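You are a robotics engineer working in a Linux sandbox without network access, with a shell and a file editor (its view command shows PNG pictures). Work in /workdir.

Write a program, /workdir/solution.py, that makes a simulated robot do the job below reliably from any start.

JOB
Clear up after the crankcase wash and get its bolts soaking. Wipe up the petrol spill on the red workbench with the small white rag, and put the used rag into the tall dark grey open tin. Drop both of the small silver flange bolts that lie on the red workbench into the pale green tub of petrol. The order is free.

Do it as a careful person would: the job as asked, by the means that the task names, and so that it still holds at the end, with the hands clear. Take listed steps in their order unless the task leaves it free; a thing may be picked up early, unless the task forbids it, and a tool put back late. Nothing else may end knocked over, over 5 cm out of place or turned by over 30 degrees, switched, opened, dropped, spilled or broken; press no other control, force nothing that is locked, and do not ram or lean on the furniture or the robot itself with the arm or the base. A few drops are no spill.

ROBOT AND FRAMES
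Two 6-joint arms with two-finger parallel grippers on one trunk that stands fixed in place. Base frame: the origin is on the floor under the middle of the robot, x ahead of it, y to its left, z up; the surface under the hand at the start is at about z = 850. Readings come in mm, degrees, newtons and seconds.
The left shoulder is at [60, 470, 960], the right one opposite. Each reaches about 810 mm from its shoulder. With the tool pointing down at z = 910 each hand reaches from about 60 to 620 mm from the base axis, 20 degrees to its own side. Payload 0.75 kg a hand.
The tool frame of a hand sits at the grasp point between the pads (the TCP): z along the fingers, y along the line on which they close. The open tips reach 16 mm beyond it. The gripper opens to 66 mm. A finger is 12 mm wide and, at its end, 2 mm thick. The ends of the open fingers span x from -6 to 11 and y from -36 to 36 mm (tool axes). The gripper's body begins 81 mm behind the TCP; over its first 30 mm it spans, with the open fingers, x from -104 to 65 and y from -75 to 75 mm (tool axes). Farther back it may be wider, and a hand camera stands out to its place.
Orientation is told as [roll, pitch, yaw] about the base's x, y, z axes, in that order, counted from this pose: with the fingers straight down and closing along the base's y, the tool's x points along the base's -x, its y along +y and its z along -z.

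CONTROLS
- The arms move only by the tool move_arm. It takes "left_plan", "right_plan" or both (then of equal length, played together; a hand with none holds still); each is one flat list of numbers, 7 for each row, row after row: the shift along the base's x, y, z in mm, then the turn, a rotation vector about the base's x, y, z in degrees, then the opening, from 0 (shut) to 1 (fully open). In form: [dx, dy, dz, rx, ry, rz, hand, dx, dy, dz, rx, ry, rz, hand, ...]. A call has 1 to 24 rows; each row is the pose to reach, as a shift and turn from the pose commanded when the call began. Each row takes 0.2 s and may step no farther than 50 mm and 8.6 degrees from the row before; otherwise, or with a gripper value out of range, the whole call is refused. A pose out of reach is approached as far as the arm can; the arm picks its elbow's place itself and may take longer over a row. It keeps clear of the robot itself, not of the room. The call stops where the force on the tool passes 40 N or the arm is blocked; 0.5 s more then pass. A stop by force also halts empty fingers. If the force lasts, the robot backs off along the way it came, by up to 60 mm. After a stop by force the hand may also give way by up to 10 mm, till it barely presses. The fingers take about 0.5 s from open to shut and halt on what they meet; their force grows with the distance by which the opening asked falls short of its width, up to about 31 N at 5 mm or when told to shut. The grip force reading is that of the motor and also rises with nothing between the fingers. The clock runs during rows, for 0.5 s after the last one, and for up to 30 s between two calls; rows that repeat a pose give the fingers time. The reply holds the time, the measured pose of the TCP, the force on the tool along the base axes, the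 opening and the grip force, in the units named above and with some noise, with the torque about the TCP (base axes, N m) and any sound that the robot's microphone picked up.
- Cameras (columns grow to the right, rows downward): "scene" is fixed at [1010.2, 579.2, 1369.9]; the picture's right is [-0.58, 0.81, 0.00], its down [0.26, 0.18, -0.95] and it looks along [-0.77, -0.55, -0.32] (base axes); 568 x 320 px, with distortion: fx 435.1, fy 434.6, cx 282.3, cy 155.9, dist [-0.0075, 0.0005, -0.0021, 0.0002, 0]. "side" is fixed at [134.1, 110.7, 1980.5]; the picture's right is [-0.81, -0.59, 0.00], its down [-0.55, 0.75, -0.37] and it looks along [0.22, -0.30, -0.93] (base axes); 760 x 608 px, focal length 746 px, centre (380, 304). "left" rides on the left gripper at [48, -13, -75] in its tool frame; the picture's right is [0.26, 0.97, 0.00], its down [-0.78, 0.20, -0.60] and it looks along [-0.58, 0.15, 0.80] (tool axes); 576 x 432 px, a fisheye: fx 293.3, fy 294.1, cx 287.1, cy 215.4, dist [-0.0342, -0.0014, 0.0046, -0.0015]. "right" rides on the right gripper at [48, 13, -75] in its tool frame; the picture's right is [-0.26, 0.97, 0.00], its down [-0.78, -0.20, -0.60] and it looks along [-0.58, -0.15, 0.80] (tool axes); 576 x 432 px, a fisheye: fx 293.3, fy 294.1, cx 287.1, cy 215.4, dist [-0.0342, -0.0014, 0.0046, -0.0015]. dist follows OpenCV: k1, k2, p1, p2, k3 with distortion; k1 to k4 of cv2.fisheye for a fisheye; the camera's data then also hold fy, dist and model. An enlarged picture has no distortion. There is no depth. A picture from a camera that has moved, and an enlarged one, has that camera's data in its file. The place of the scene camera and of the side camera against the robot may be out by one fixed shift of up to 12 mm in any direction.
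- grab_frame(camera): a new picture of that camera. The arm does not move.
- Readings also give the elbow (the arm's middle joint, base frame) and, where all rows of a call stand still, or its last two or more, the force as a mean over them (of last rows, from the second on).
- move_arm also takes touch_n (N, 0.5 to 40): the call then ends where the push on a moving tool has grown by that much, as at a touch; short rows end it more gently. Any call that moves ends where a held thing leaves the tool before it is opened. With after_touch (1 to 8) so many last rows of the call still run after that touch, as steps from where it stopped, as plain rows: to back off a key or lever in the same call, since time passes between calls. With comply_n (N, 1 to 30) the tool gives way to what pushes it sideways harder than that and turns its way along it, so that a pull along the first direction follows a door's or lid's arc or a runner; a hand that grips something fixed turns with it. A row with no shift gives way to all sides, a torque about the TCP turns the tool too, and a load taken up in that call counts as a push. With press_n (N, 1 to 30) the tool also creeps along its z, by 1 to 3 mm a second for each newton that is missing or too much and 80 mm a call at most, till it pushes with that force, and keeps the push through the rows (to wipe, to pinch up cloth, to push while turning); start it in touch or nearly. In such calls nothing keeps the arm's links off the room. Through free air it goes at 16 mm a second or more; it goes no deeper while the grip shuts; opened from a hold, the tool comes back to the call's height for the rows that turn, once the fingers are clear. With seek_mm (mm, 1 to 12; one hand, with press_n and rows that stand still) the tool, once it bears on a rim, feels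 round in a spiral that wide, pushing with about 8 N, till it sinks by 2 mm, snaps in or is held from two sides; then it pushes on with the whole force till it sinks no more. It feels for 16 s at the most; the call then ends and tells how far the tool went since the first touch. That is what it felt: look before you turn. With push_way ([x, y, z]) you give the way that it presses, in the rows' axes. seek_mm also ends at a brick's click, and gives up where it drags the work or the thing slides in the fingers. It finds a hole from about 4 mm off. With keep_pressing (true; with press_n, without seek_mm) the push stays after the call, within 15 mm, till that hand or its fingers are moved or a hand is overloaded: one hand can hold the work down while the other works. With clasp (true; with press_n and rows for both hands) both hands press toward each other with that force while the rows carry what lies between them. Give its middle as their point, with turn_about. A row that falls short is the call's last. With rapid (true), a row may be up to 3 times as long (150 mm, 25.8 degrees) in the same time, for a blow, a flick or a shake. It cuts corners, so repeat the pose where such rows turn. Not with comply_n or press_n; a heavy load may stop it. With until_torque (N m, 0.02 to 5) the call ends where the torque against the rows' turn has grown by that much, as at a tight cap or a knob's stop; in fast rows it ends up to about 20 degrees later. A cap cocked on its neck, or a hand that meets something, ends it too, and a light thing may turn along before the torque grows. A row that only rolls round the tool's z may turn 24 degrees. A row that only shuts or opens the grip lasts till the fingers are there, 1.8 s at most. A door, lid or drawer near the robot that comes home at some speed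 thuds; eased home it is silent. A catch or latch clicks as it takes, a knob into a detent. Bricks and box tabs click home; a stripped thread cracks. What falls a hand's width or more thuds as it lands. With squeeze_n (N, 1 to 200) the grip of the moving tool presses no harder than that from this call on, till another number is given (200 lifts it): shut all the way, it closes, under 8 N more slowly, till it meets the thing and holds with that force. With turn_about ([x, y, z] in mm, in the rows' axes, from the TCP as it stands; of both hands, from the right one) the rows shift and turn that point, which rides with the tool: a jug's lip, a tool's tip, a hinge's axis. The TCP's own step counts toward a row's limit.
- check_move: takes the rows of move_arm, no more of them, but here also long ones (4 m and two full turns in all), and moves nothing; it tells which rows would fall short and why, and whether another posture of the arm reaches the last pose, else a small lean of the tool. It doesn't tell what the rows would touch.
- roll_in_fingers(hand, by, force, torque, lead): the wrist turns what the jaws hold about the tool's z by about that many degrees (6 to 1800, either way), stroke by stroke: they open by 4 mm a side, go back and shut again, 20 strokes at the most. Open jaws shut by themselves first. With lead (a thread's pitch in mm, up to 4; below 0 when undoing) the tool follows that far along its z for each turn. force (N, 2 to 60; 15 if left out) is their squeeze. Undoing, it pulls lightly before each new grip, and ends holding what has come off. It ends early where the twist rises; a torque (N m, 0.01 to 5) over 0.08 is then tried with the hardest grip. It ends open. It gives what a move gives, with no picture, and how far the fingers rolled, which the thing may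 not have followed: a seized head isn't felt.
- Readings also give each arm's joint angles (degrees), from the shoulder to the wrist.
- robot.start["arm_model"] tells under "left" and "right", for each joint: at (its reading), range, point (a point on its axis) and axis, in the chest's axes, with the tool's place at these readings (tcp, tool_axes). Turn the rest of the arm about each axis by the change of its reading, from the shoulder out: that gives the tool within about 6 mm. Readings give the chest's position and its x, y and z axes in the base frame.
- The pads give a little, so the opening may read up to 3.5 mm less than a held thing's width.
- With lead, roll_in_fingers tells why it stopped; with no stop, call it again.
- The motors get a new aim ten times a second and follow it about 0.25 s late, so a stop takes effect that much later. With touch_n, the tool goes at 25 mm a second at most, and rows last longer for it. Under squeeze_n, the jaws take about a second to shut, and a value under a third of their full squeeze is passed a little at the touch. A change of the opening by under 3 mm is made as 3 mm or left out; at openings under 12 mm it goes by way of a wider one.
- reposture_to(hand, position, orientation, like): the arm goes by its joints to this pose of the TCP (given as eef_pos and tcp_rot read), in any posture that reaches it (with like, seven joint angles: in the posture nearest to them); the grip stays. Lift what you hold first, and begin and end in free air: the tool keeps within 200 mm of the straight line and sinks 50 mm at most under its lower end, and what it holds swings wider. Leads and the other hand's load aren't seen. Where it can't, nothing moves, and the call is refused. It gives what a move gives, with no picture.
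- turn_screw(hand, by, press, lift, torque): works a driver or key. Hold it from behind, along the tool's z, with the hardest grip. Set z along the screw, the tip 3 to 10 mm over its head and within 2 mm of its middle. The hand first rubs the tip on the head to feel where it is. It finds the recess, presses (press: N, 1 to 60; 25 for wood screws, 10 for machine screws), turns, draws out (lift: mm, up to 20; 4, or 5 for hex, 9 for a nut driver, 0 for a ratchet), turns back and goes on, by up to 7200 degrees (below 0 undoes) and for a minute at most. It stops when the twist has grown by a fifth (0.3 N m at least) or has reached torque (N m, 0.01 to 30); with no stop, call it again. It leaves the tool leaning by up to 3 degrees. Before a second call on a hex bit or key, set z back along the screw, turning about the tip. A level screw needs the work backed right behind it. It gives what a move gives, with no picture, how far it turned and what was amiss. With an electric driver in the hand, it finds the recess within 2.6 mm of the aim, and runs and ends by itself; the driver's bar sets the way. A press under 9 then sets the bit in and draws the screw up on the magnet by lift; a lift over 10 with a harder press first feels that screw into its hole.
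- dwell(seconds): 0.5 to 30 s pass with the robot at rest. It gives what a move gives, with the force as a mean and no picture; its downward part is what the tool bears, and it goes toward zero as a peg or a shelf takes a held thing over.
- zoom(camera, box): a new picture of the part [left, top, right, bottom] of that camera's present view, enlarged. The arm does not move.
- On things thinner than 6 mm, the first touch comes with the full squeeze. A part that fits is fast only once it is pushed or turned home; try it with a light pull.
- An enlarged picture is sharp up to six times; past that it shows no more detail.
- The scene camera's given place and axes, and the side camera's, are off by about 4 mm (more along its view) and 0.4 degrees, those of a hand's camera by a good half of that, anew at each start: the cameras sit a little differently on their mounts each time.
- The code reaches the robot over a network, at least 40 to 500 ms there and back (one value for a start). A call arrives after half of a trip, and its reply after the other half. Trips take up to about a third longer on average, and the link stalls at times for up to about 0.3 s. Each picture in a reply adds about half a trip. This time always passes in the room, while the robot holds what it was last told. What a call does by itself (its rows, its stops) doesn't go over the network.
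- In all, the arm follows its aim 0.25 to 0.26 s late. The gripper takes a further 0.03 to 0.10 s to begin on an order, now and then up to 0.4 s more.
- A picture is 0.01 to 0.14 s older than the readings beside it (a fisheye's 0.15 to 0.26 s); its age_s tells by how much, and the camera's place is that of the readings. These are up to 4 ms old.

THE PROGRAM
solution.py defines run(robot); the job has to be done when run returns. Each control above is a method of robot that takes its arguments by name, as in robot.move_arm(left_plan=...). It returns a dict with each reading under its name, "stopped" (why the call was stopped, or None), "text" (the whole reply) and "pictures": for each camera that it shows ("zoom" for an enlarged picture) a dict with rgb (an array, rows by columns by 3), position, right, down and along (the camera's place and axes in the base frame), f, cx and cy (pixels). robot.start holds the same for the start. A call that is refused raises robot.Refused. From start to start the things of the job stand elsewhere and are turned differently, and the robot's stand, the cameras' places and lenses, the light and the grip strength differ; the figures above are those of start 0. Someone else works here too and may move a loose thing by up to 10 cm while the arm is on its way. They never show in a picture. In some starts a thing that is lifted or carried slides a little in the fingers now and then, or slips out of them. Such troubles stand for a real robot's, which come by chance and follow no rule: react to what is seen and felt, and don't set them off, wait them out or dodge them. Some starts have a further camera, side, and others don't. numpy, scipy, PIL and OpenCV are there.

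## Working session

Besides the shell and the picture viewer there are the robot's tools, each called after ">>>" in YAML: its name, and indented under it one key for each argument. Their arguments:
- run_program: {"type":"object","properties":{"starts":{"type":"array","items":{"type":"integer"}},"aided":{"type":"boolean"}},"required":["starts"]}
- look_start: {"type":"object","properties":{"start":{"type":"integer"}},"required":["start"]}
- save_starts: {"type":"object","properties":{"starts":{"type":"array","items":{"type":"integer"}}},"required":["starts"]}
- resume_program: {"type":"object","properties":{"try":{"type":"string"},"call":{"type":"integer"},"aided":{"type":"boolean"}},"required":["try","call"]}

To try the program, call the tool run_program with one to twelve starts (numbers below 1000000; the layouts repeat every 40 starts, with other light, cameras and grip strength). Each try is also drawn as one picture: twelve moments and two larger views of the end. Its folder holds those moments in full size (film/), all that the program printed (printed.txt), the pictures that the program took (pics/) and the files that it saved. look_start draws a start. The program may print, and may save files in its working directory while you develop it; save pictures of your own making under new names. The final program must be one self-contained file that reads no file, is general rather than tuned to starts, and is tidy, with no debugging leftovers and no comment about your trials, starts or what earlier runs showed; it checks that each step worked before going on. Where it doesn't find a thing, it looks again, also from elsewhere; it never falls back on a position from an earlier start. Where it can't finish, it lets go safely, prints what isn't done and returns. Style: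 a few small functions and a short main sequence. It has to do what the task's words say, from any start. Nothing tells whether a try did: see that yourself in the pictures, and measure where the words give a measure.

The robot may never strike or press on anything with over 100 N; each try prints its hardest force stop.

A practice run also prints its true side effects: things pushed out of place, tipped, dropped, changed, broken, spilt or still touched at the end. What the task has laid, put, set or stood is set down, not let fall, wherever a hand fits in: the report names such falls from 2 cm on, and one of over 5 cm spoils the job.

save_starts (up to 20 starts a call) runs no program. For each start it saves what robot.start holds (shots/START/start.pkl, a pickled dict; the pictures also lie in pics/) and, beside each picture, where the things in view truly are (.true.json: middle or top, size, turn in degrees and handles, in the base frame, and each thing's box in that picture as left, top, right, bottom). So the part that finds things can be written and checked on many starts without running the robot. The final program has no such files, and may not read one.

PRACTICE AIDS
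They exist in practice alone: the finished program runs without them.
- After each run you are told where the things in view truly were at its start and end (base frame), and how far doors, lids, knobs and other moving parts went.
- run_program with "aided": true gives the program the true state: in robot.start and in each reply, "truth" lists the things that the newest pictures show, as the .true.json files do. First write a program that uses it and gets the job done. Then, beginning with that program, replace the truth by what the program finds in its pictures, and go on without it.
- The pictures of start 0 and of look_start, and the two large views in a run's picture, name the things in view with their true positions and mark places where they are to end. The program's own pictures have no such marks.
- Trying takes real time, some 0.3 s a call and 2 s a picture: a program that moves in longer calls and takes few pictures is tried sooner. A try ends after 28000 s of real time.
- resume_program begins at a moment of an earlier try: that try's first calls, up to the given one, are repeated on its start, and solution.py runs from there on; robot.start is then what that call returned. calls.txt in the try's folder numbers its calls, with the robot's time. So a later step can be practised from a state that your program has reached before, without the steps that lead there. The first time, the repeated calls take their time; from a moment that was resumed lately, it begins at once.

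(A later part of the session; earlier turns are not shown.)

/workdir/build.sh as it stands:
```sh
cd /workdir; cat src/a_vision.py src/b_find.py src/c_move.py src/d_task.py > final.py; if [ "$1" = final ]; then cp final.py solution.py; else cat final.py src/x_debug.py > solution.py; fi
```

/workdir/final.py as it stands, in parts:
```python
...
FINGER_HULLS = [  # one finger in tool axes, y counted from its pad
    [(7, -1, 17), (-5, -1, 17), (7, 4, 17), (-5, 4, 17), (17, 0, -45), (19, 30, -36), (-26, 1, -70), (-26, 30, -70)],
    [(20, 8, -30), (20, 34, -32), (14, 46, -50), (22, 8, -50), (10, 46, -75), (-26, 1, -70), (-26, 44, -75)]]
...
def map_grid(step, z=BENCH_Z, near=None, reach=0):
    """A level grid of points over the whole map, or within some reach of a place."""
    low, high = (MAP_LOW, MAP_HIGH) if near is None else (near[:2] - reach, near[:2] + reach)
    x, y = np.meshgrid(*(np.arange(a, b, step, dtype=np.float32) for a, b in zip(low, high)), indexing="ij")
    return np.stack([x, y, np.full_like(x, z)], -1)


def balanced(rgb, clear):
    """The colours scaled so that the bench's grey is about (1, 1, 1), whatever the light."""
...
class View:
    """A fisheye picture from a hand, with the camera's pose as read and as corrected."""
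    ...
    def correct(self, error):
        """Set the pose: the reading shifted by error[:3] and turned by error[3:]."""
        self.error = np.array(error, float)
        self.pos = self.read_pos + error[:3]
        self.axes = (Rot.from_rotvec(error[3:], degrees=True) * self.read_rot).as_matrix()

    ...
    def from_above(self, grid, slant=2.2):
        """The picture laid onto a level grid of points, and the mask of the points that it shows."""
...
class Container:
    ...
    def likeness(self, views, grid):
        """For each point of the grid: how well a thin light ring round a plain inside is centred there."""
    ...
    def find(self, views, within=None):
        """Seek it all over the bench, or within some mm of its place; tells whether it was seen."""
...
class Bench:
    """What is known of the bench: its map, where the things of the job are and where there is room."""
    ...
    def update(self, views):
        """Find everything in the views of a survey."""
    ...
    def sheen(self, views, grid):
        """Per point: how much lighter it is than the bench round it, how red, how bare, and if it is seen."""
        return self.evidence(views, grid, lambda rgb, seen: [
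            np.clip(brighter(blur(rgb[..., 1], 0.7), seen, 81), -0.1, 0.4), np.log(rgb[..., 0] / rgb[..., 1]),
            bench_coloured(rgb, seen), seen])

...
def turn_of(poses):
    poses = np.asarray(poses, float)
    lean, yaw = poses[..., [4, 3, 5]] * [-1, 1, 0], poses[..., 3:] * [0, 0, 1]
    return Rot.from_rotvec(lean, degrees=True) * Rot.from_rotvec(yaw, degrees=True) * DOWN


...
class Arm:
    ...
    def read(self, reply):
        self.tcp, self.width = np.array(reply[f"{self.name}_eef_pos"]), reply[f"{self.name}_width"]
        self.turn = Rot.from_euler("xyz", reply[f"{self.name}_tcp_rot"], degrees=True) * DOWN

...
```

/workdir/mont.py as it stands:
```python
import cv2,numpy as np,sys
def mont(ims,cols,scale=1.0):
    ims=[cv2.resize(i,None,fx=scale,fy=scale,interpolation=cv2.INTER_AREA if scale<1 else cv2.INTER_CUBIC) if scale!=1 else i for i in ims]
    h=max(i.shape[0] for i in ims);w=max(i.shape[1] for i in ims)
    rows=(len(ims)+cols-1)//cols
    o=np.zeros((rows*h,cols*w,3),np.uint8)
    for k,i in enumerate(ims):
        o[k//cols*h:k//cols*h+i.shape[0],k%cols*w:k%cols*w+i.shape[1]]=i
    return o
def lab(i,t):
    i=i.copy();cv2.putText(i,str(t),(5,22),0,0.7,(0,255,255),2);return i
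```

```bash
cd /workdir; cat > lg.py <<'E'
import sys,glob,pickle,os
from mont import *
def rdir(x=None):
    if x is None or x=='-': return max(glob.glob('runs/*'),key=os.path.getmtime)
    return x if '/' in x else sorted(glob.glob(f'runs/*_start{x}'))[-1]
def load(x=None):
    L=pickle.load(open(rdir(x)+'/log.pkl','rb'))
    for p in L['pics']: p['pic']['rgb']=cv2.imdecode(p['pic']['rgb'],1)
    return L
if __name__=='__main__':
    L=load(sys.argv[1]);ids=eval('np.r_['+sys.argv[2]+']')
    sc=float(sys.argv[3]) if len(sys.argv)>3 else 0.75
    cv2.imwrite('v/a.jpg',mont([lab(L['pics'][i]['pic']['rgb'][:,:,::-1],i) for i in ids],int(3/sc+0.01),sc),[1,88])
E
sed 's/, /,/g' runs/009_start0/log.txt | awk '/END survey/{n++} n>=1 && n<2' | head -120 | cut -c1-170; grep -n "SURVEY\|like\|bolts\|real" runs/009_start0/log.txt | head -20| cut -c1-220; tail -1 runs/009_start0/log.txt
```

```text
== END survey 
48 t91 r 2 at [304,-251,1144,-8,3,26] err [-8,-4,3,-1,-1,0] F [-7,-9,-11] w 28.1 0.0  
49 t93 r 1 at [316,-242,936,-7,3,26] err [5,5,6,0,0,0] F [1,0,7] w 28.1 0.1  
   look 12 True [-2.0,0.5,0.8,2.3,2.2,-0.4] true [310.9,-238.4,935.0,-5.2,0.7,25.0]
   bolts [([312.7,-246.9],-155,0.53)]
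51 t95 r 2 at [311,-248,923,-11,3,25] err [-1,-1,-12,1,1,1] F [10,10,0] w 28.1 0.1  
52 t97 r 1 at [313,-246,896,-13,0,25] err [0,1,11,-1,-1,0] F [-1,1,7] w 28.1 0.0  
   look 13 True [-2.2,0.6,1.3,1.6,2.0,-1.0] true [313.4,-248.1,896.8,-13.0,0.7,24.1]
   bolts [([313.3,-246.4],-155,0.5)]
54 t99 r 1 at [312,-248,856,-11,2,25] err [-1,-1,-1,0,1,0] F [-2,-2,5] w 28.1 0.0  
55 t101 r 1 at [312,-247,853,-12,2,25] err [1,1,-3,0,0,0] F [-1,0,11] w 27.8 0.0 P 
56 t103 r 1 at [313,-247,852,-12,1,25] err [1,0,-1,0,0,0] F [1,4,10] w 4.2 30.5 P 
      TRUTH moved medium flange bolt [315,-248,856] [312,-249,911]
57 t105 r 1 at [311,-249,907,-10,3,25] err [-2,-2,-13,2,2,0] F [0,2,-10] w 4.2 30.7  
== END pinch 
== END take_bolt 
      TRUTH moved medium flange bolt [312,-249,911] [315,-246,976]
58 t106 r 1 at [314,-247,971,-10,3,25] err [3,2,-4,0,0,0] F [2,2,-9] w 4.2 30.7  
      TRUTH moved medium flange bolt [315,-246,976] [338,80,990]
59 t109 r 2 at [335,83,983,-12,-22,59] err [0,-4,8,0,-1,-1] F [-11,-23,-7] w 4.2 31.1  
      TRUTH moved medium flange bolt [338,80,990] [337,85,982]
60 t110 r 1 at [333,88,975,-12,-21,60] err [-2,0,0,0,0,0] F [-8,-17,-3] w 4.2 31.4  
   look 14 True [3.0,-3.8,1.3,1.5,2.2,1.0] true [337.6,85.0,977.0,-10.9,-21.2,62.1]
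   like tub 0.38
   find tub True [336.   88.5]
62 t112 r 2 at [337,89,976,-12,-21,60] err [1,1,-1,0,0,0] F [-11,-26,-8] w 4.2 30.9  
      TRUTH moved medium flange bolt [336,89,981] [335,88,919]
63 t114 r 2 at [335,89,914,-12,-21,60] err [-1,0,-1,0,0,0] F [3,6,5] w 4.2 31.3  
      TRUTH moved medium flange bolt [335,88,919] [318,78,858]
64 t116 r 1 at [335,88,913,-12,-21,60] err [0,0,-1,0,0,0] F [3,6,4] w 26.0 0.0  
65 t118 r 2 at [338,90,974,-12,-21,60] err [2,2,-1,0,0,0] F [-10,-23,-6] w 26.0 0.1  
== END deliver 
66 t120 r 1 at [306,21,1126,-12,-19,60] err [5,9,-14,1,2,0] F [1,1,-8] w 26.0 0.1  
67 t124 r 2 at [299,-477,1159,-2,-1,0] err [-1,-7,19,-2,-1,0] F [9,0,5] w 26.0 0.1  
68 t125 r 1 at [297,-472,1142,0,0,0] err [-3,-2,2,0,0,0] F [7,-1,9] w 26.0 0.1  
69 t128 r 2 at [343,-141,1142,0,-1,62] err [1,1,0,0,-1,0] F [-14,-18,-17] w 29.1 0.0  
70 t131 r 1 at [407,-63,927,1,1,63] err [-7,-2,-3,1,1,0] F [-15,-18,-2] w 29.1 0.0  
   look 15 True [0.9,-2.3,-0.1,2.1,2.8,0.7] true [403.5,-59.7,925.7,1.2,0.1,62.8]
   bolts [([413.6,-59.1],67,0.55)]
72 t133 r 2 at [413,-57,926,0,0,67] err [-1,2,0,0,0,0] F [-17,-19,-4] w 29.1 0.0  
73 t134 r 1 at [415,-57,890,0,-1,67] err [2,3,5,0,-1,0] F [1,3,6] w 29.1 0.1  
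   look 16 True [0.3,-2.3,-0.5,2.4,2.4,0.4] true [415.5,-56.3,890.6,-0.9,-0.9,66.9]
   bolts [([413.1,-60.1],65,0.55)]
75 t136 r 1 at [413,-62,856,0,0,66] err [0,-2,-1,0,0,0] F [1,3,6] w 29.1 0.1  
76 t138 r 1 at [414,-62,850,0,0,66] err [1,0,-6,0,0,0] F [1,2,6] w 29.1 0.1 P 
77 t140 r 1 at [414,-62,850,0,0,65] err [0,0,0,0,0,0] F [3,6,10] w 4.2 31.1 P 
      TRUTH moved short flange bolt [415,-60,857] [415,-63,902]
78 t142 r 1 at [413,-64,895,2,2,65] err [0,-4,-25,2,2,0] F [-1,-3,-8] w 4.2 31.2  
== END pinch 
== END take_bolt 
      TRUTH moved short flange bolt [415,-63,902] [412,-65,989]
79 t144 r 1 at [411,-65,982,1,1,65] err [3,4,7,-1,-1,0] F [-7,-8,-8] w 4.2 30.9  
      TRUTH moved short flange bolt [412,-65,989] [338,85,984]
80 t146 r 2 at [336,88,976,-13,-21,60] err [0,0,1,-1,0,0] F [8,17,5] w 4.2 30.8  
   look 17 True [2.9,-4.1,1.4,1.4,2.3,1.0] true [339.0,84.9,977.0,-12.5,-19.7,60.9]
   like tub 0.35
   find tub True [335.5  86.5]
      TRUTH moved short flange bolt [338,85,984] [337,86,974]
82 t148 r 2 at [337,86,967,-12,-20,60] err [2,-1,-10,0,1,0] F [12,27,5] w 4.2 31.0  
83 t149 r 1 at [336,86,973,-12,-20,60] err [0,-1,-2,0,0,0] F [15,29,5] w 4.2 30.2  
      TRUTH moved short flange bolt [335,86,980] [333,83,923]
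84 t151 r 2 at [333,83,916,-12,-21,60] err [-3,-4,1,0,0,0] F [11,23,0] w 4.2 31.6  
      TRUTH moved short flange bolt [333,83,923] [339,84,860]
85 t153 r 1 at [332,83,916,-12,-21,60] err [0,0,1,0,0,0] F [3,4,-4] w 26.0 0.1  
86 t155 r 2 at [337,90,995,-13,-22,60] err [1,3,20,-1,-2,0] F [-11,-24,-9] w 26.0 0.0  
== END deliver 
87 t157 r 1 at [307,28,1121,-12,-21,60] err [4,8,-19,1,2,0] F [-1,2,-7] w 26.0 0.0  
88 t161 r 2 at [300,-475,1162,-2,0,0] err [0,-5,22,-2,0,0] F [2,1,-4] w 26.0 0.0  
89 t162 r 1 at [299,-471,1139,0,0,0] err [-1,-1,-1,0,0,0] F [11,-1,11] w 26.0 0.1  
90 t165 r 2 at [489,-185,1141,-18,-10,30] err [-6,-1,1,0,0,0] F [-18,-12,-15] w 40.0 0.1  
91 t167 r 1 at [582,-123,946,-17,-10,30] err [-3,0,-4,1,0,0] F [-22,-15,-4] w 40.0 0.1  
   look 18 True [-1.6,-7.1,0.7,2.5,1.3,0.9] true [578.7,-124.7,945.6,-17.7,-11.0,30.1]
93 t169 r 2 at [589,-121,947,-18,-10,30] err [3,1,1,0,0,0] F [-26,-17,-7] w 40.0 0.0  
94 t171 r 1 at [589,-124,896,-18,-10,30] err [2,-2,1,0,0,0] F [7,4,6] w 40.0 0.0  
   look 19 True [-3.5,-6.5,1.0,2.2,0.8,0.3] true [587.9,-124.2,897.2,-18.2,-9.1,29.2]
96 t173 r 1 at [584,-122,859,-17,-10,30] err [-2,0,2,0,0,0] F [-2,0,5] w 40.0 0.1  
97 t175 r 1 at [586,-121,855,-18,-11,30] err [2,1,-5,-1,-1,0] F [3,3,11] w 40.0 0.0 P 
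      TRUTH moved white rag [592,-117,850] [593,-120,859]
98 t181 r 1 at [589,-121,855,-19,-11,30] err [3,0,0,-1,0,0] F [-8,-6,6] w 2.1 12.0 P 
      TRUTH moved white rag [593,-120,859] [584,-126,896]
99 t183 r 1 at [581,-127,897,-15,-8,30] err [-5,-5,-23,2,2,0] F [-16,-10,-6] w 2.1 12.5  
== END pinch 
== END take_rag 
      TRUTH moved white rag [584,-126,896] [583,-125,922]
100 t185 r 1 at [581,-126,923,-15,-8,30] err [0,1,3,0,0,0] F [-14,-10,-5] w 2.1 12.5  
      TRUTH moved white rag [583,-125,922] [359,-197,919]
101 t187 r 2 at [360,-202,921,0,12,31] err [2,2,1,0,0,1] F [11,10,-2] w 2.1 12.6  
   look 20 True [0.1,-1.2,0.1,2.5,3.1,-0.2] true [359.6,-195.5,917.4,2.9,11.7,30.3]
      TRUTH moved white rag [359,-197,919] [358,-208,874]
103 t190 r 1 at [358,-206,873,-1,11,30] err [0,-2,13,-1,-1,0] F [3,2,5] w 2.1 12.4  
104 t191 r 1 at [358,-205,867,-1,11,30] err [0,0,-5,0,0,0] F [1,1,7] w 2.1 12.6 P 
      TRUTH moved white rag [358,-207,869] [362,-195,858]
      TRUTH moved white rag [362,-195,858] [435,-172,857]
      TRUTH moved white rag [435,-172,857] [350,-151,857]
      TRUTH moved white rag [350,-151,857] [416,-141,857]
      TRUTH moved white rag [416,-141,857] [360,-123,857]
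      TRUTH moved white rag [360,-123,857] [389,-111,857]
      TRUTH moved white rag [389,-111,857] [397,-95,857]
111 t221 r 61 at [400,-86,848,-1,0,30] err [-4,4,-19,-1,0,0] F [-13,-12,7] w 2.1 12.2 P 
      TRUTH moved white rag [397,-95,857] [396,-95,892]
112 t223 r 1 at [399,-93,897,2,2,30] err [-1,-8,-33,2,3,0] F [0,2,-8] w 2.1 12.5  
== END rub 
      TRUTH moved white rag [396,-95,892] [397,-93,916]
113 t224 r 1 at [400,-92,922,1,2,30] err [1,1,2,0,0,0] F [0,1,-8] w 2.1 12.4  
      TRUTH moved white rag [397,-93,916] [423,-183,921]
114 t226 r 2 at [426,-182,927,0,-1,30] err [0,2,7,0,-1,0] F [16,14,1] w 2.1 11.7  
115 t227 r 1 at [426,-183,922,0,-1,30] err [0,1,2,0,-1,0] F [12,12,1] w 2.1 12.8  
   look 21 True [-1.3,-2.4,0.3,2.9,1.8,0.2] true [426.9,-183.9,924.3,-1.4,-1.0,30.6]
      TRUTH moved white rag [423,-184,917] [425,-181,873]
117 t230 r 1 at [429,-183,877,-2,-1,30] err [3,1,17,-2,-1,0] F [2,2,6] w 2.1 12.0  
118 t232 r 1 at [429,-183,872,-2,-1,30] err [0,0,-5,0,0,0] F [1,1,6] w 2.1 12.4 P 
      TRUTH moved white rag [425,-182,870] [412,-155,858]
      TRUTH moved white rag [412,-155,858] [405,-151,858]
      TRUTH moved white rag [405,-151,858] [386,-166,858]
      TRUTH moved white rag [386,-166,858] [378,-149,858]
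      TRUTH moved white rag [378,-149,858] [360,-166,857]
      TRUTH moved white rag [360,-166,857] [351,-113,858]
124 t260 r 59 at [346,-101,850,-1,0,30] err [4,-5,-22,-1,0,0] F [-8,-15,8] w 2.1 12.3 P 
      TRUTH moved white rag [351,-113,858] [340,-102,896]
125 t262 r 1 at [342,-100,903,1,2,30] err [-4,1,-27,2,2,0] F [1,1,-9] w 2.1 12.3  
48:   like tin 0.58
50:   like tub 0.5
52:   bolts [([311.6, -247.3], -154, 0.54), ([413.7, -60.1], 63, 0.46)]
53:   SURVEY [0, 1, 2, 3, 4, 5, 6, 7, 8, 9, 10, 11] tin [ 414.5 -358. ] tub [335.   87.5] rag ([586, -122], 7676) spill ([384, -145], 6624) front 186.0
58:   bolts [([312.7, -246.9], -155, 0.53)]
62:   bolts [([313.3, -246.4], -155, 0.5)]
77:   like tub 0.38
92:   bolts [([413.6, -59.1], 67, 0.55)]
96:   bolts [([413.1, -60.1], 65, 0.55)]
109:   like tub 0.35
233:   like tin 0.16
300:   like tin 0.55
302:   like tub 0.52
304:   bolts []
305:   SURVEY [30, 31, 32, 33, 34, 35, 36, 37, 38, 39, 40, 41] tin [ 414.5 -359.5] tub [335.  89.] rag None spill ([384, -145], 6624) front 186.0
312:   like tin 0.1
377:   like tin 0.58
379:   like tub 0.45
381:   bolts []
382:   SURVEY [43, 44, 45, 46, 47, 48, 49, 50, 51, 52, 53, 54] tin [ 414.5 -358. ] tub [335.   87.5] rag None spill ([384, -145], 6624) front 186.0
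real 3032 cpu 98
```

```bash
cd /workdir; sed 's/, /,/g' runs/009_start0/log.txt | sed -n '175,236p' | grep -v TRUTH | cut -c1-170; python3 lg.py 0 12:30,42,55 0.6; head -30 runs/009_start0/calls.txt | cut -c1-150; ls runs/009_start0; du -sh runs/009_start0
```

```text
126 t263 r 1 at [342,-99,951,1,2,30] err [0,1,1,0,0,0] F [1,0,-8] w 2.1 12.4  
127 t266 r 2 at [264,-144,958,2,-1,70] err [1,2,8,2,-1,0] F [10,14,1] w 2.1 11.6  
128 t267 r 1 at [263,-146,951,0,0,70] err [0,0,1,0,0,0] F [9,14,1] w 2.1 12.2  
   look 22 True [-0.8,2.2,-0.2,2.0,2.9,0.0] true [262.3,-142.6,951.7,1.3,0.7,70.3]
   wet 140 0.7 [424,-143]
130 t270 r 2 at [440,-248,962,-2,-1,50] err [-4,1,10,-2,-1,0] F [-14,-8,-4] w 2.1 12.5  
131 t271 r 1 at [443,-250,950,0,0,50] err [-1,-1,0,0,0,0] F [-15,-7,-4] w 2.1 12.0  
   look 23 True [-2.1,-1.0,-2.0,3.2,1.4,0.2] true [444.1,-251.4,948.9,-1.4,-1.4,50.2]
   wet 140 0.95 [424,-143]
133 t274 r 2 at [281,-89,948,0,0,40] err [1,-4,-2,0,0,0] F [-7,-14,-3] w 2.1 12.9  
134 t275 r 1 at [280,-85,949,0,0,40] err [0,0,-1,0,0,0] F [-8,-15,-4] w 2.1 12.2  
   look 24 True [1.7,-1.9,1.3,2.1,3.1,0.3] true [281.2,-87.5,950.5,1.8,1.1,40.0]
   wet 140 0.95 [424,-143]
136 t278 r 2 at [488,-204,949,1,0,80] err [1,2,-1,1,0,0] F [-18,-10,-4] w 2.1 12.0  
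   look 25 True [-2.1,-1.1,-2.8,3.1,1.6,0.7] true [486.6,-201.2,948.4,-0.9,-1.3,80.3]
   wet 355 0.98 [429,-136]
138 t282 r 2 at [418,-161,934,1,2,30] err [2,1,-14,1,2,0] F [17,14,2] w 2.1 12.3  
139 t283 r 1 at [415,-162,921,0,0,30] err [-1,0,1,0,0,0] F [16,16,0] w 2.1 12.0  
   look 26 True [0.3,-2.3,0.7,2.7,2.4,0.2] true [416.4,-163.6,921.6,0.9,0.7,29.5]
141 t285 r 1 at [418,-161,878,-2,-2,30] err [2,1,18,-2,-2,0] F [2,1,7] w 2.1 12.0  
142 t287 r 1 at [418,-161,873,-2,-2,30] err [0,0,-6,0,0,0] F [1,1,5] w 2.1 11.9 P 
144 t293 r 12 at [439,-113,850,-1,0,30] err [1,-1,-22,-1,0,0] F [-14,-15,9] w 2.1 12.4 P 
145 t295 r 1 at [437,-114,897,2,2,30] err [-2,-1,-33,2,2,0] F [1,0,-9] w 2.1 12.1  
== END rub 
146 t296 r 1 at [438,-113,951,2,2,30] err [1,1,1,0,0,0] F [0,0,-8] w 2.1 11.5  
147 t298 r 2 at [266,-145,964,1,-1,70] err [2,0,14,1,-1,0] F [10,14,3] w 2.1 12.2  
148 t300 r 1 at [262,-145,953,0,-1,70] err [-2,1,3,0,-1,0] F [6,12,3] w 2.1 12.2  
   look 27 True [-0.7,2.3,-0.2,1.9,2.9,0.1] true [260.4,-141.2,954.0,0.4,-0.2,70.2]
   wet 0 0.74 
150 t303 r 2 at [440,-249,961,-1,0,50] err [-4,0,7,-1,0,0] F [-14,-8,-5] w 2.1 11.7  
151 t304 r 1 at [444,-250,950,0,0,50] err [0,0,0,0,0,0] F [-14,-8,-2] w 2.1 12.4  
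   look 28 True [-1.8,-0.9,-2.0,3.2,1.5,0.3] true [444.9,-250.8,949.1,-1.2,-1.1,50.2]
   wet 0 0.96 
== END wipe True
153 t306 r 1 at [453,-247,1120,-1,-1,50] err [8,3,0,0,0,0] F [-20,-11,-16] w 2.1 12.3  
154 t308 r 2 at [417,-355,1112,1,0,30] err [2,3,-8,1,0,0] F [18,7,11] w 2.1 11.9  
155 t309 r 1 at [413,-360,1089,0,0,30] err [-2,-2,-1,0,0,0] F [16,6,8] w 2.1 12.3  
   look 29 True [-2.8,-1.6,-2.5,3.5,0.9,1.5] true [412.7,-358.9,1087.5,-0.6,-0.4,31.3]
   like tin 0.16
   find tin False [ 414.5 -358. ]
== END deliver the tin is no longer where it was
1 2.1 s move_arm
2 3.4 s move_arm
3 5.2 s move_arm
4 6.5 s move_arm
5 6.7 s grab_frame
6 9.4 s move_arm
7 10.5 s move_arm
8 10.8 s grab_frame
9 12.6 s move_arm
10 13.8 s move_arm
11 14.0 s grab_frame
12 17.1 s move_arm
13 17.3 s grab_frame
14 18.6 s move_arm
15 20.7 s move_arm
16 21.9 s move_arm
17 22.1 s grab_frame
18 23.3 s move_arm
19 25.5 s move_arm
20 26.7 s move_arm
21 26.9 s grab_frame
22 28.4 s move_arm
23 32.1 s move_arm
24 33.3 s move_arm
25 35.0 s move_arm
26 36.3 s move_arm
27 36.6 s grab_frame
28 39.2 s move_arm
29 40.4 s move_arm
30 40.6 s grab_frame
calls.txt
film
film.png
log.pkl
log.txt
pics
printed.txt
solution.py
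76M	runs/009_start0
```

View /workdir/v/a.jpg

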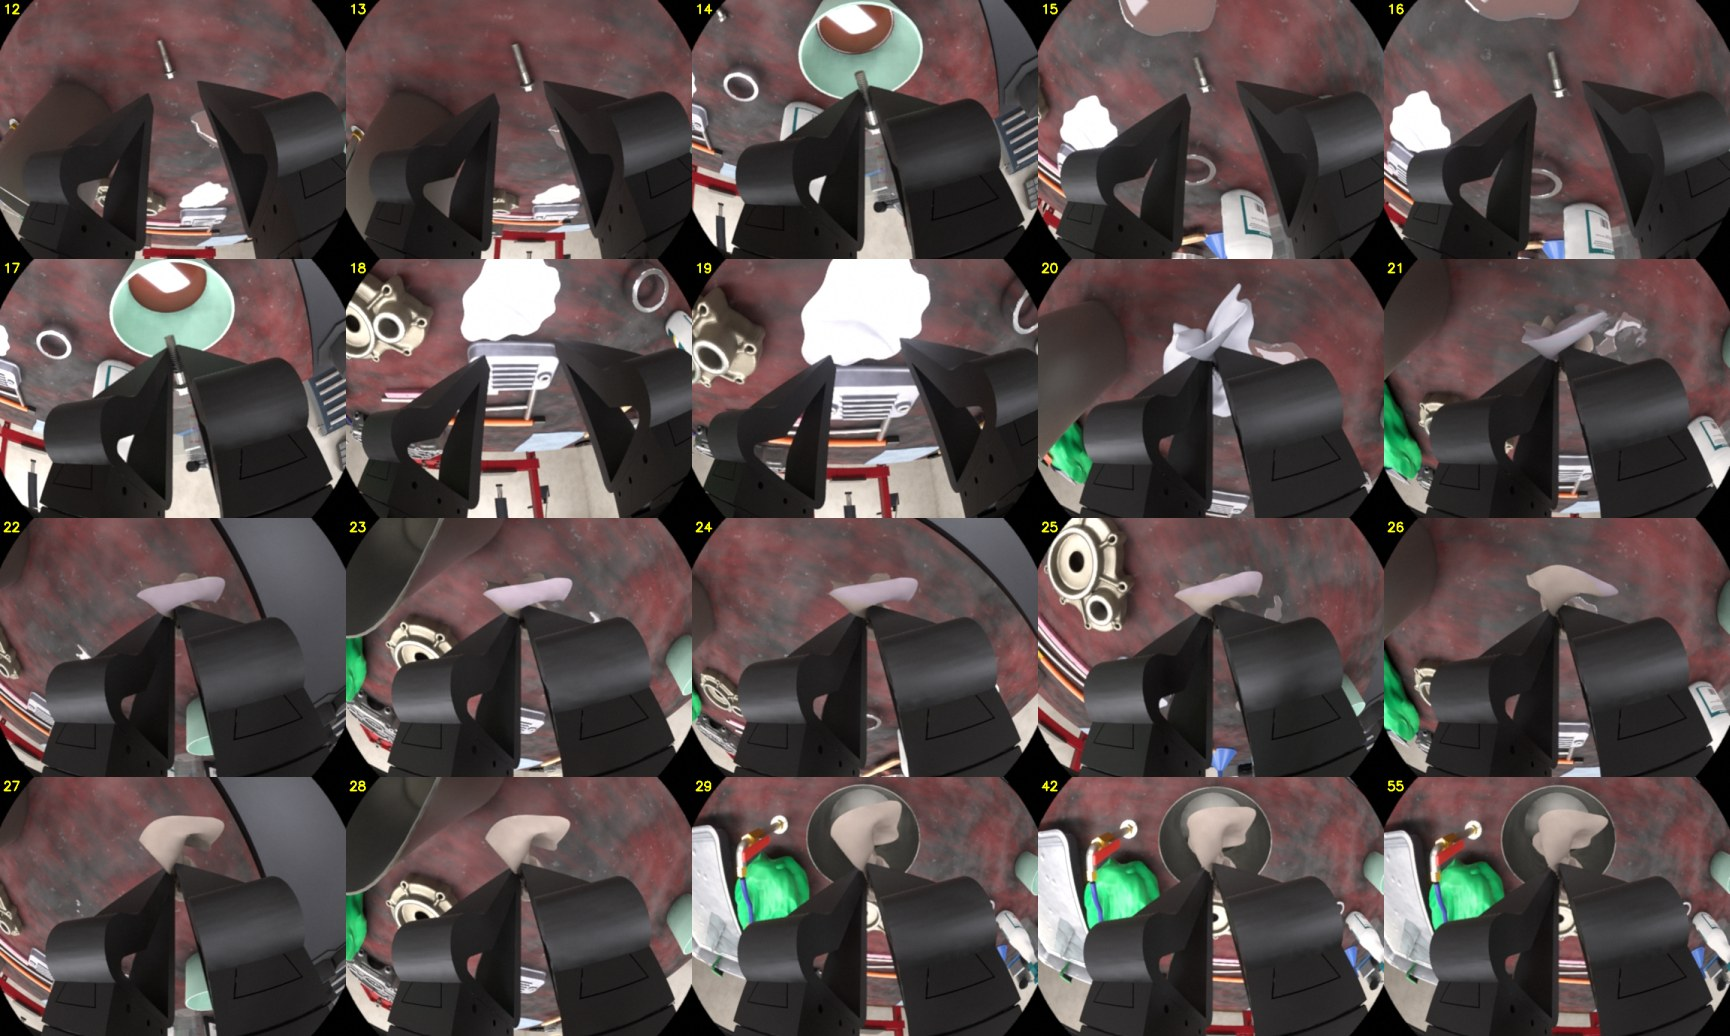

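```bash
cd /workdir; cat > off.py <<'E'
from lg import *
exec(open('final.py').read())
def views(L,ids,clear=True):
    out=[]
    for i in ids:
        p=L['pics'][i];hs=[]
        v=View(p['pic'],[]);v.correct(p['error'])
        if clear: v.clear=np.unpackbits(p['clear']).reshape(432,576)>0
        else:
            R=turn_of(p['pose']);t=p['pose'][:3]-R.apply([0,0,16]);r=v.read_pos,v.read_rot
            D=Rot.from_rotvec(p['error'][3:],degrees=True);t=v.read_pos+D.inv().apply(t-v.pos);R=D.inv()*R
            v=View(p['pic'],[t+R.apply((np.array(h)+[0,1.5,0])*[1,s,1]) for h in FINGER_HULLS for s in(-1,1)]);v.correct(p['error'])
        v.rgb=balanced(p['pic']['rgb'],v.clear);out.append(v)
    return out
def bench_of(L,k=0):
    b=Bench();b.__dict__.update(L['bench']);vs=views(L,L['surveys'][k])
    for c in (b.tin,b.tub): c.find(vs)
    return b
def g8(x): return cv2.cvtColor(np.clip(x*255,0,255).astype(np.uint8),8)
def c8(rgb,seen): return (np.clip(rgb[...,::-1]*100,0,255)*(0.4+0.6*seen[...,None])).astype(np.uint8)
E
cat > t8.py <<'E'
from off import *
L=load('0');b=bench_of(L)
for i in (29,42,55):
    for cl in (True,False):
        g=map_grid(1.5,b.tin.top,b.tin.centre,95);s=b.tin.likeness(views(L,[i],cl),g);print(i,cl,s.max().round(2),g[np.unravel_index(s.argmax(),s.shape)])
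ims=[];ims2=[]
grid=map_grid(1.0,near=b.spill.mean(0),reach=130)
for i in (1,2,21,22,23,25,27,28,31,32):
    v,=views(L,[i]);ims.append(c8(*v.from_above(grid)));ims2.append(g8(b.sheen([v],grid)[0]*2+0.2))
cv2.imwrite('v/a.jpg',mont(ims[:5]+ims2[:5]+ims[5:]+ims2[5:],5,1.3),[1,90])
E
python3 t8.py
```

```text
29 True 0.16 [ 417. -363. 1000.]
29 False 0.36 [ 415.5 -358.5 1000. ]
42 True 0.1 [ 420. -309. 1000.]
42 False 0.35 [ 415.5 -358.5 1000. ]
55 True 0.14 [ 415.5 -363.  1000. ]
55 False 0.37 [ 415.5 -358.5 1000. ]
```

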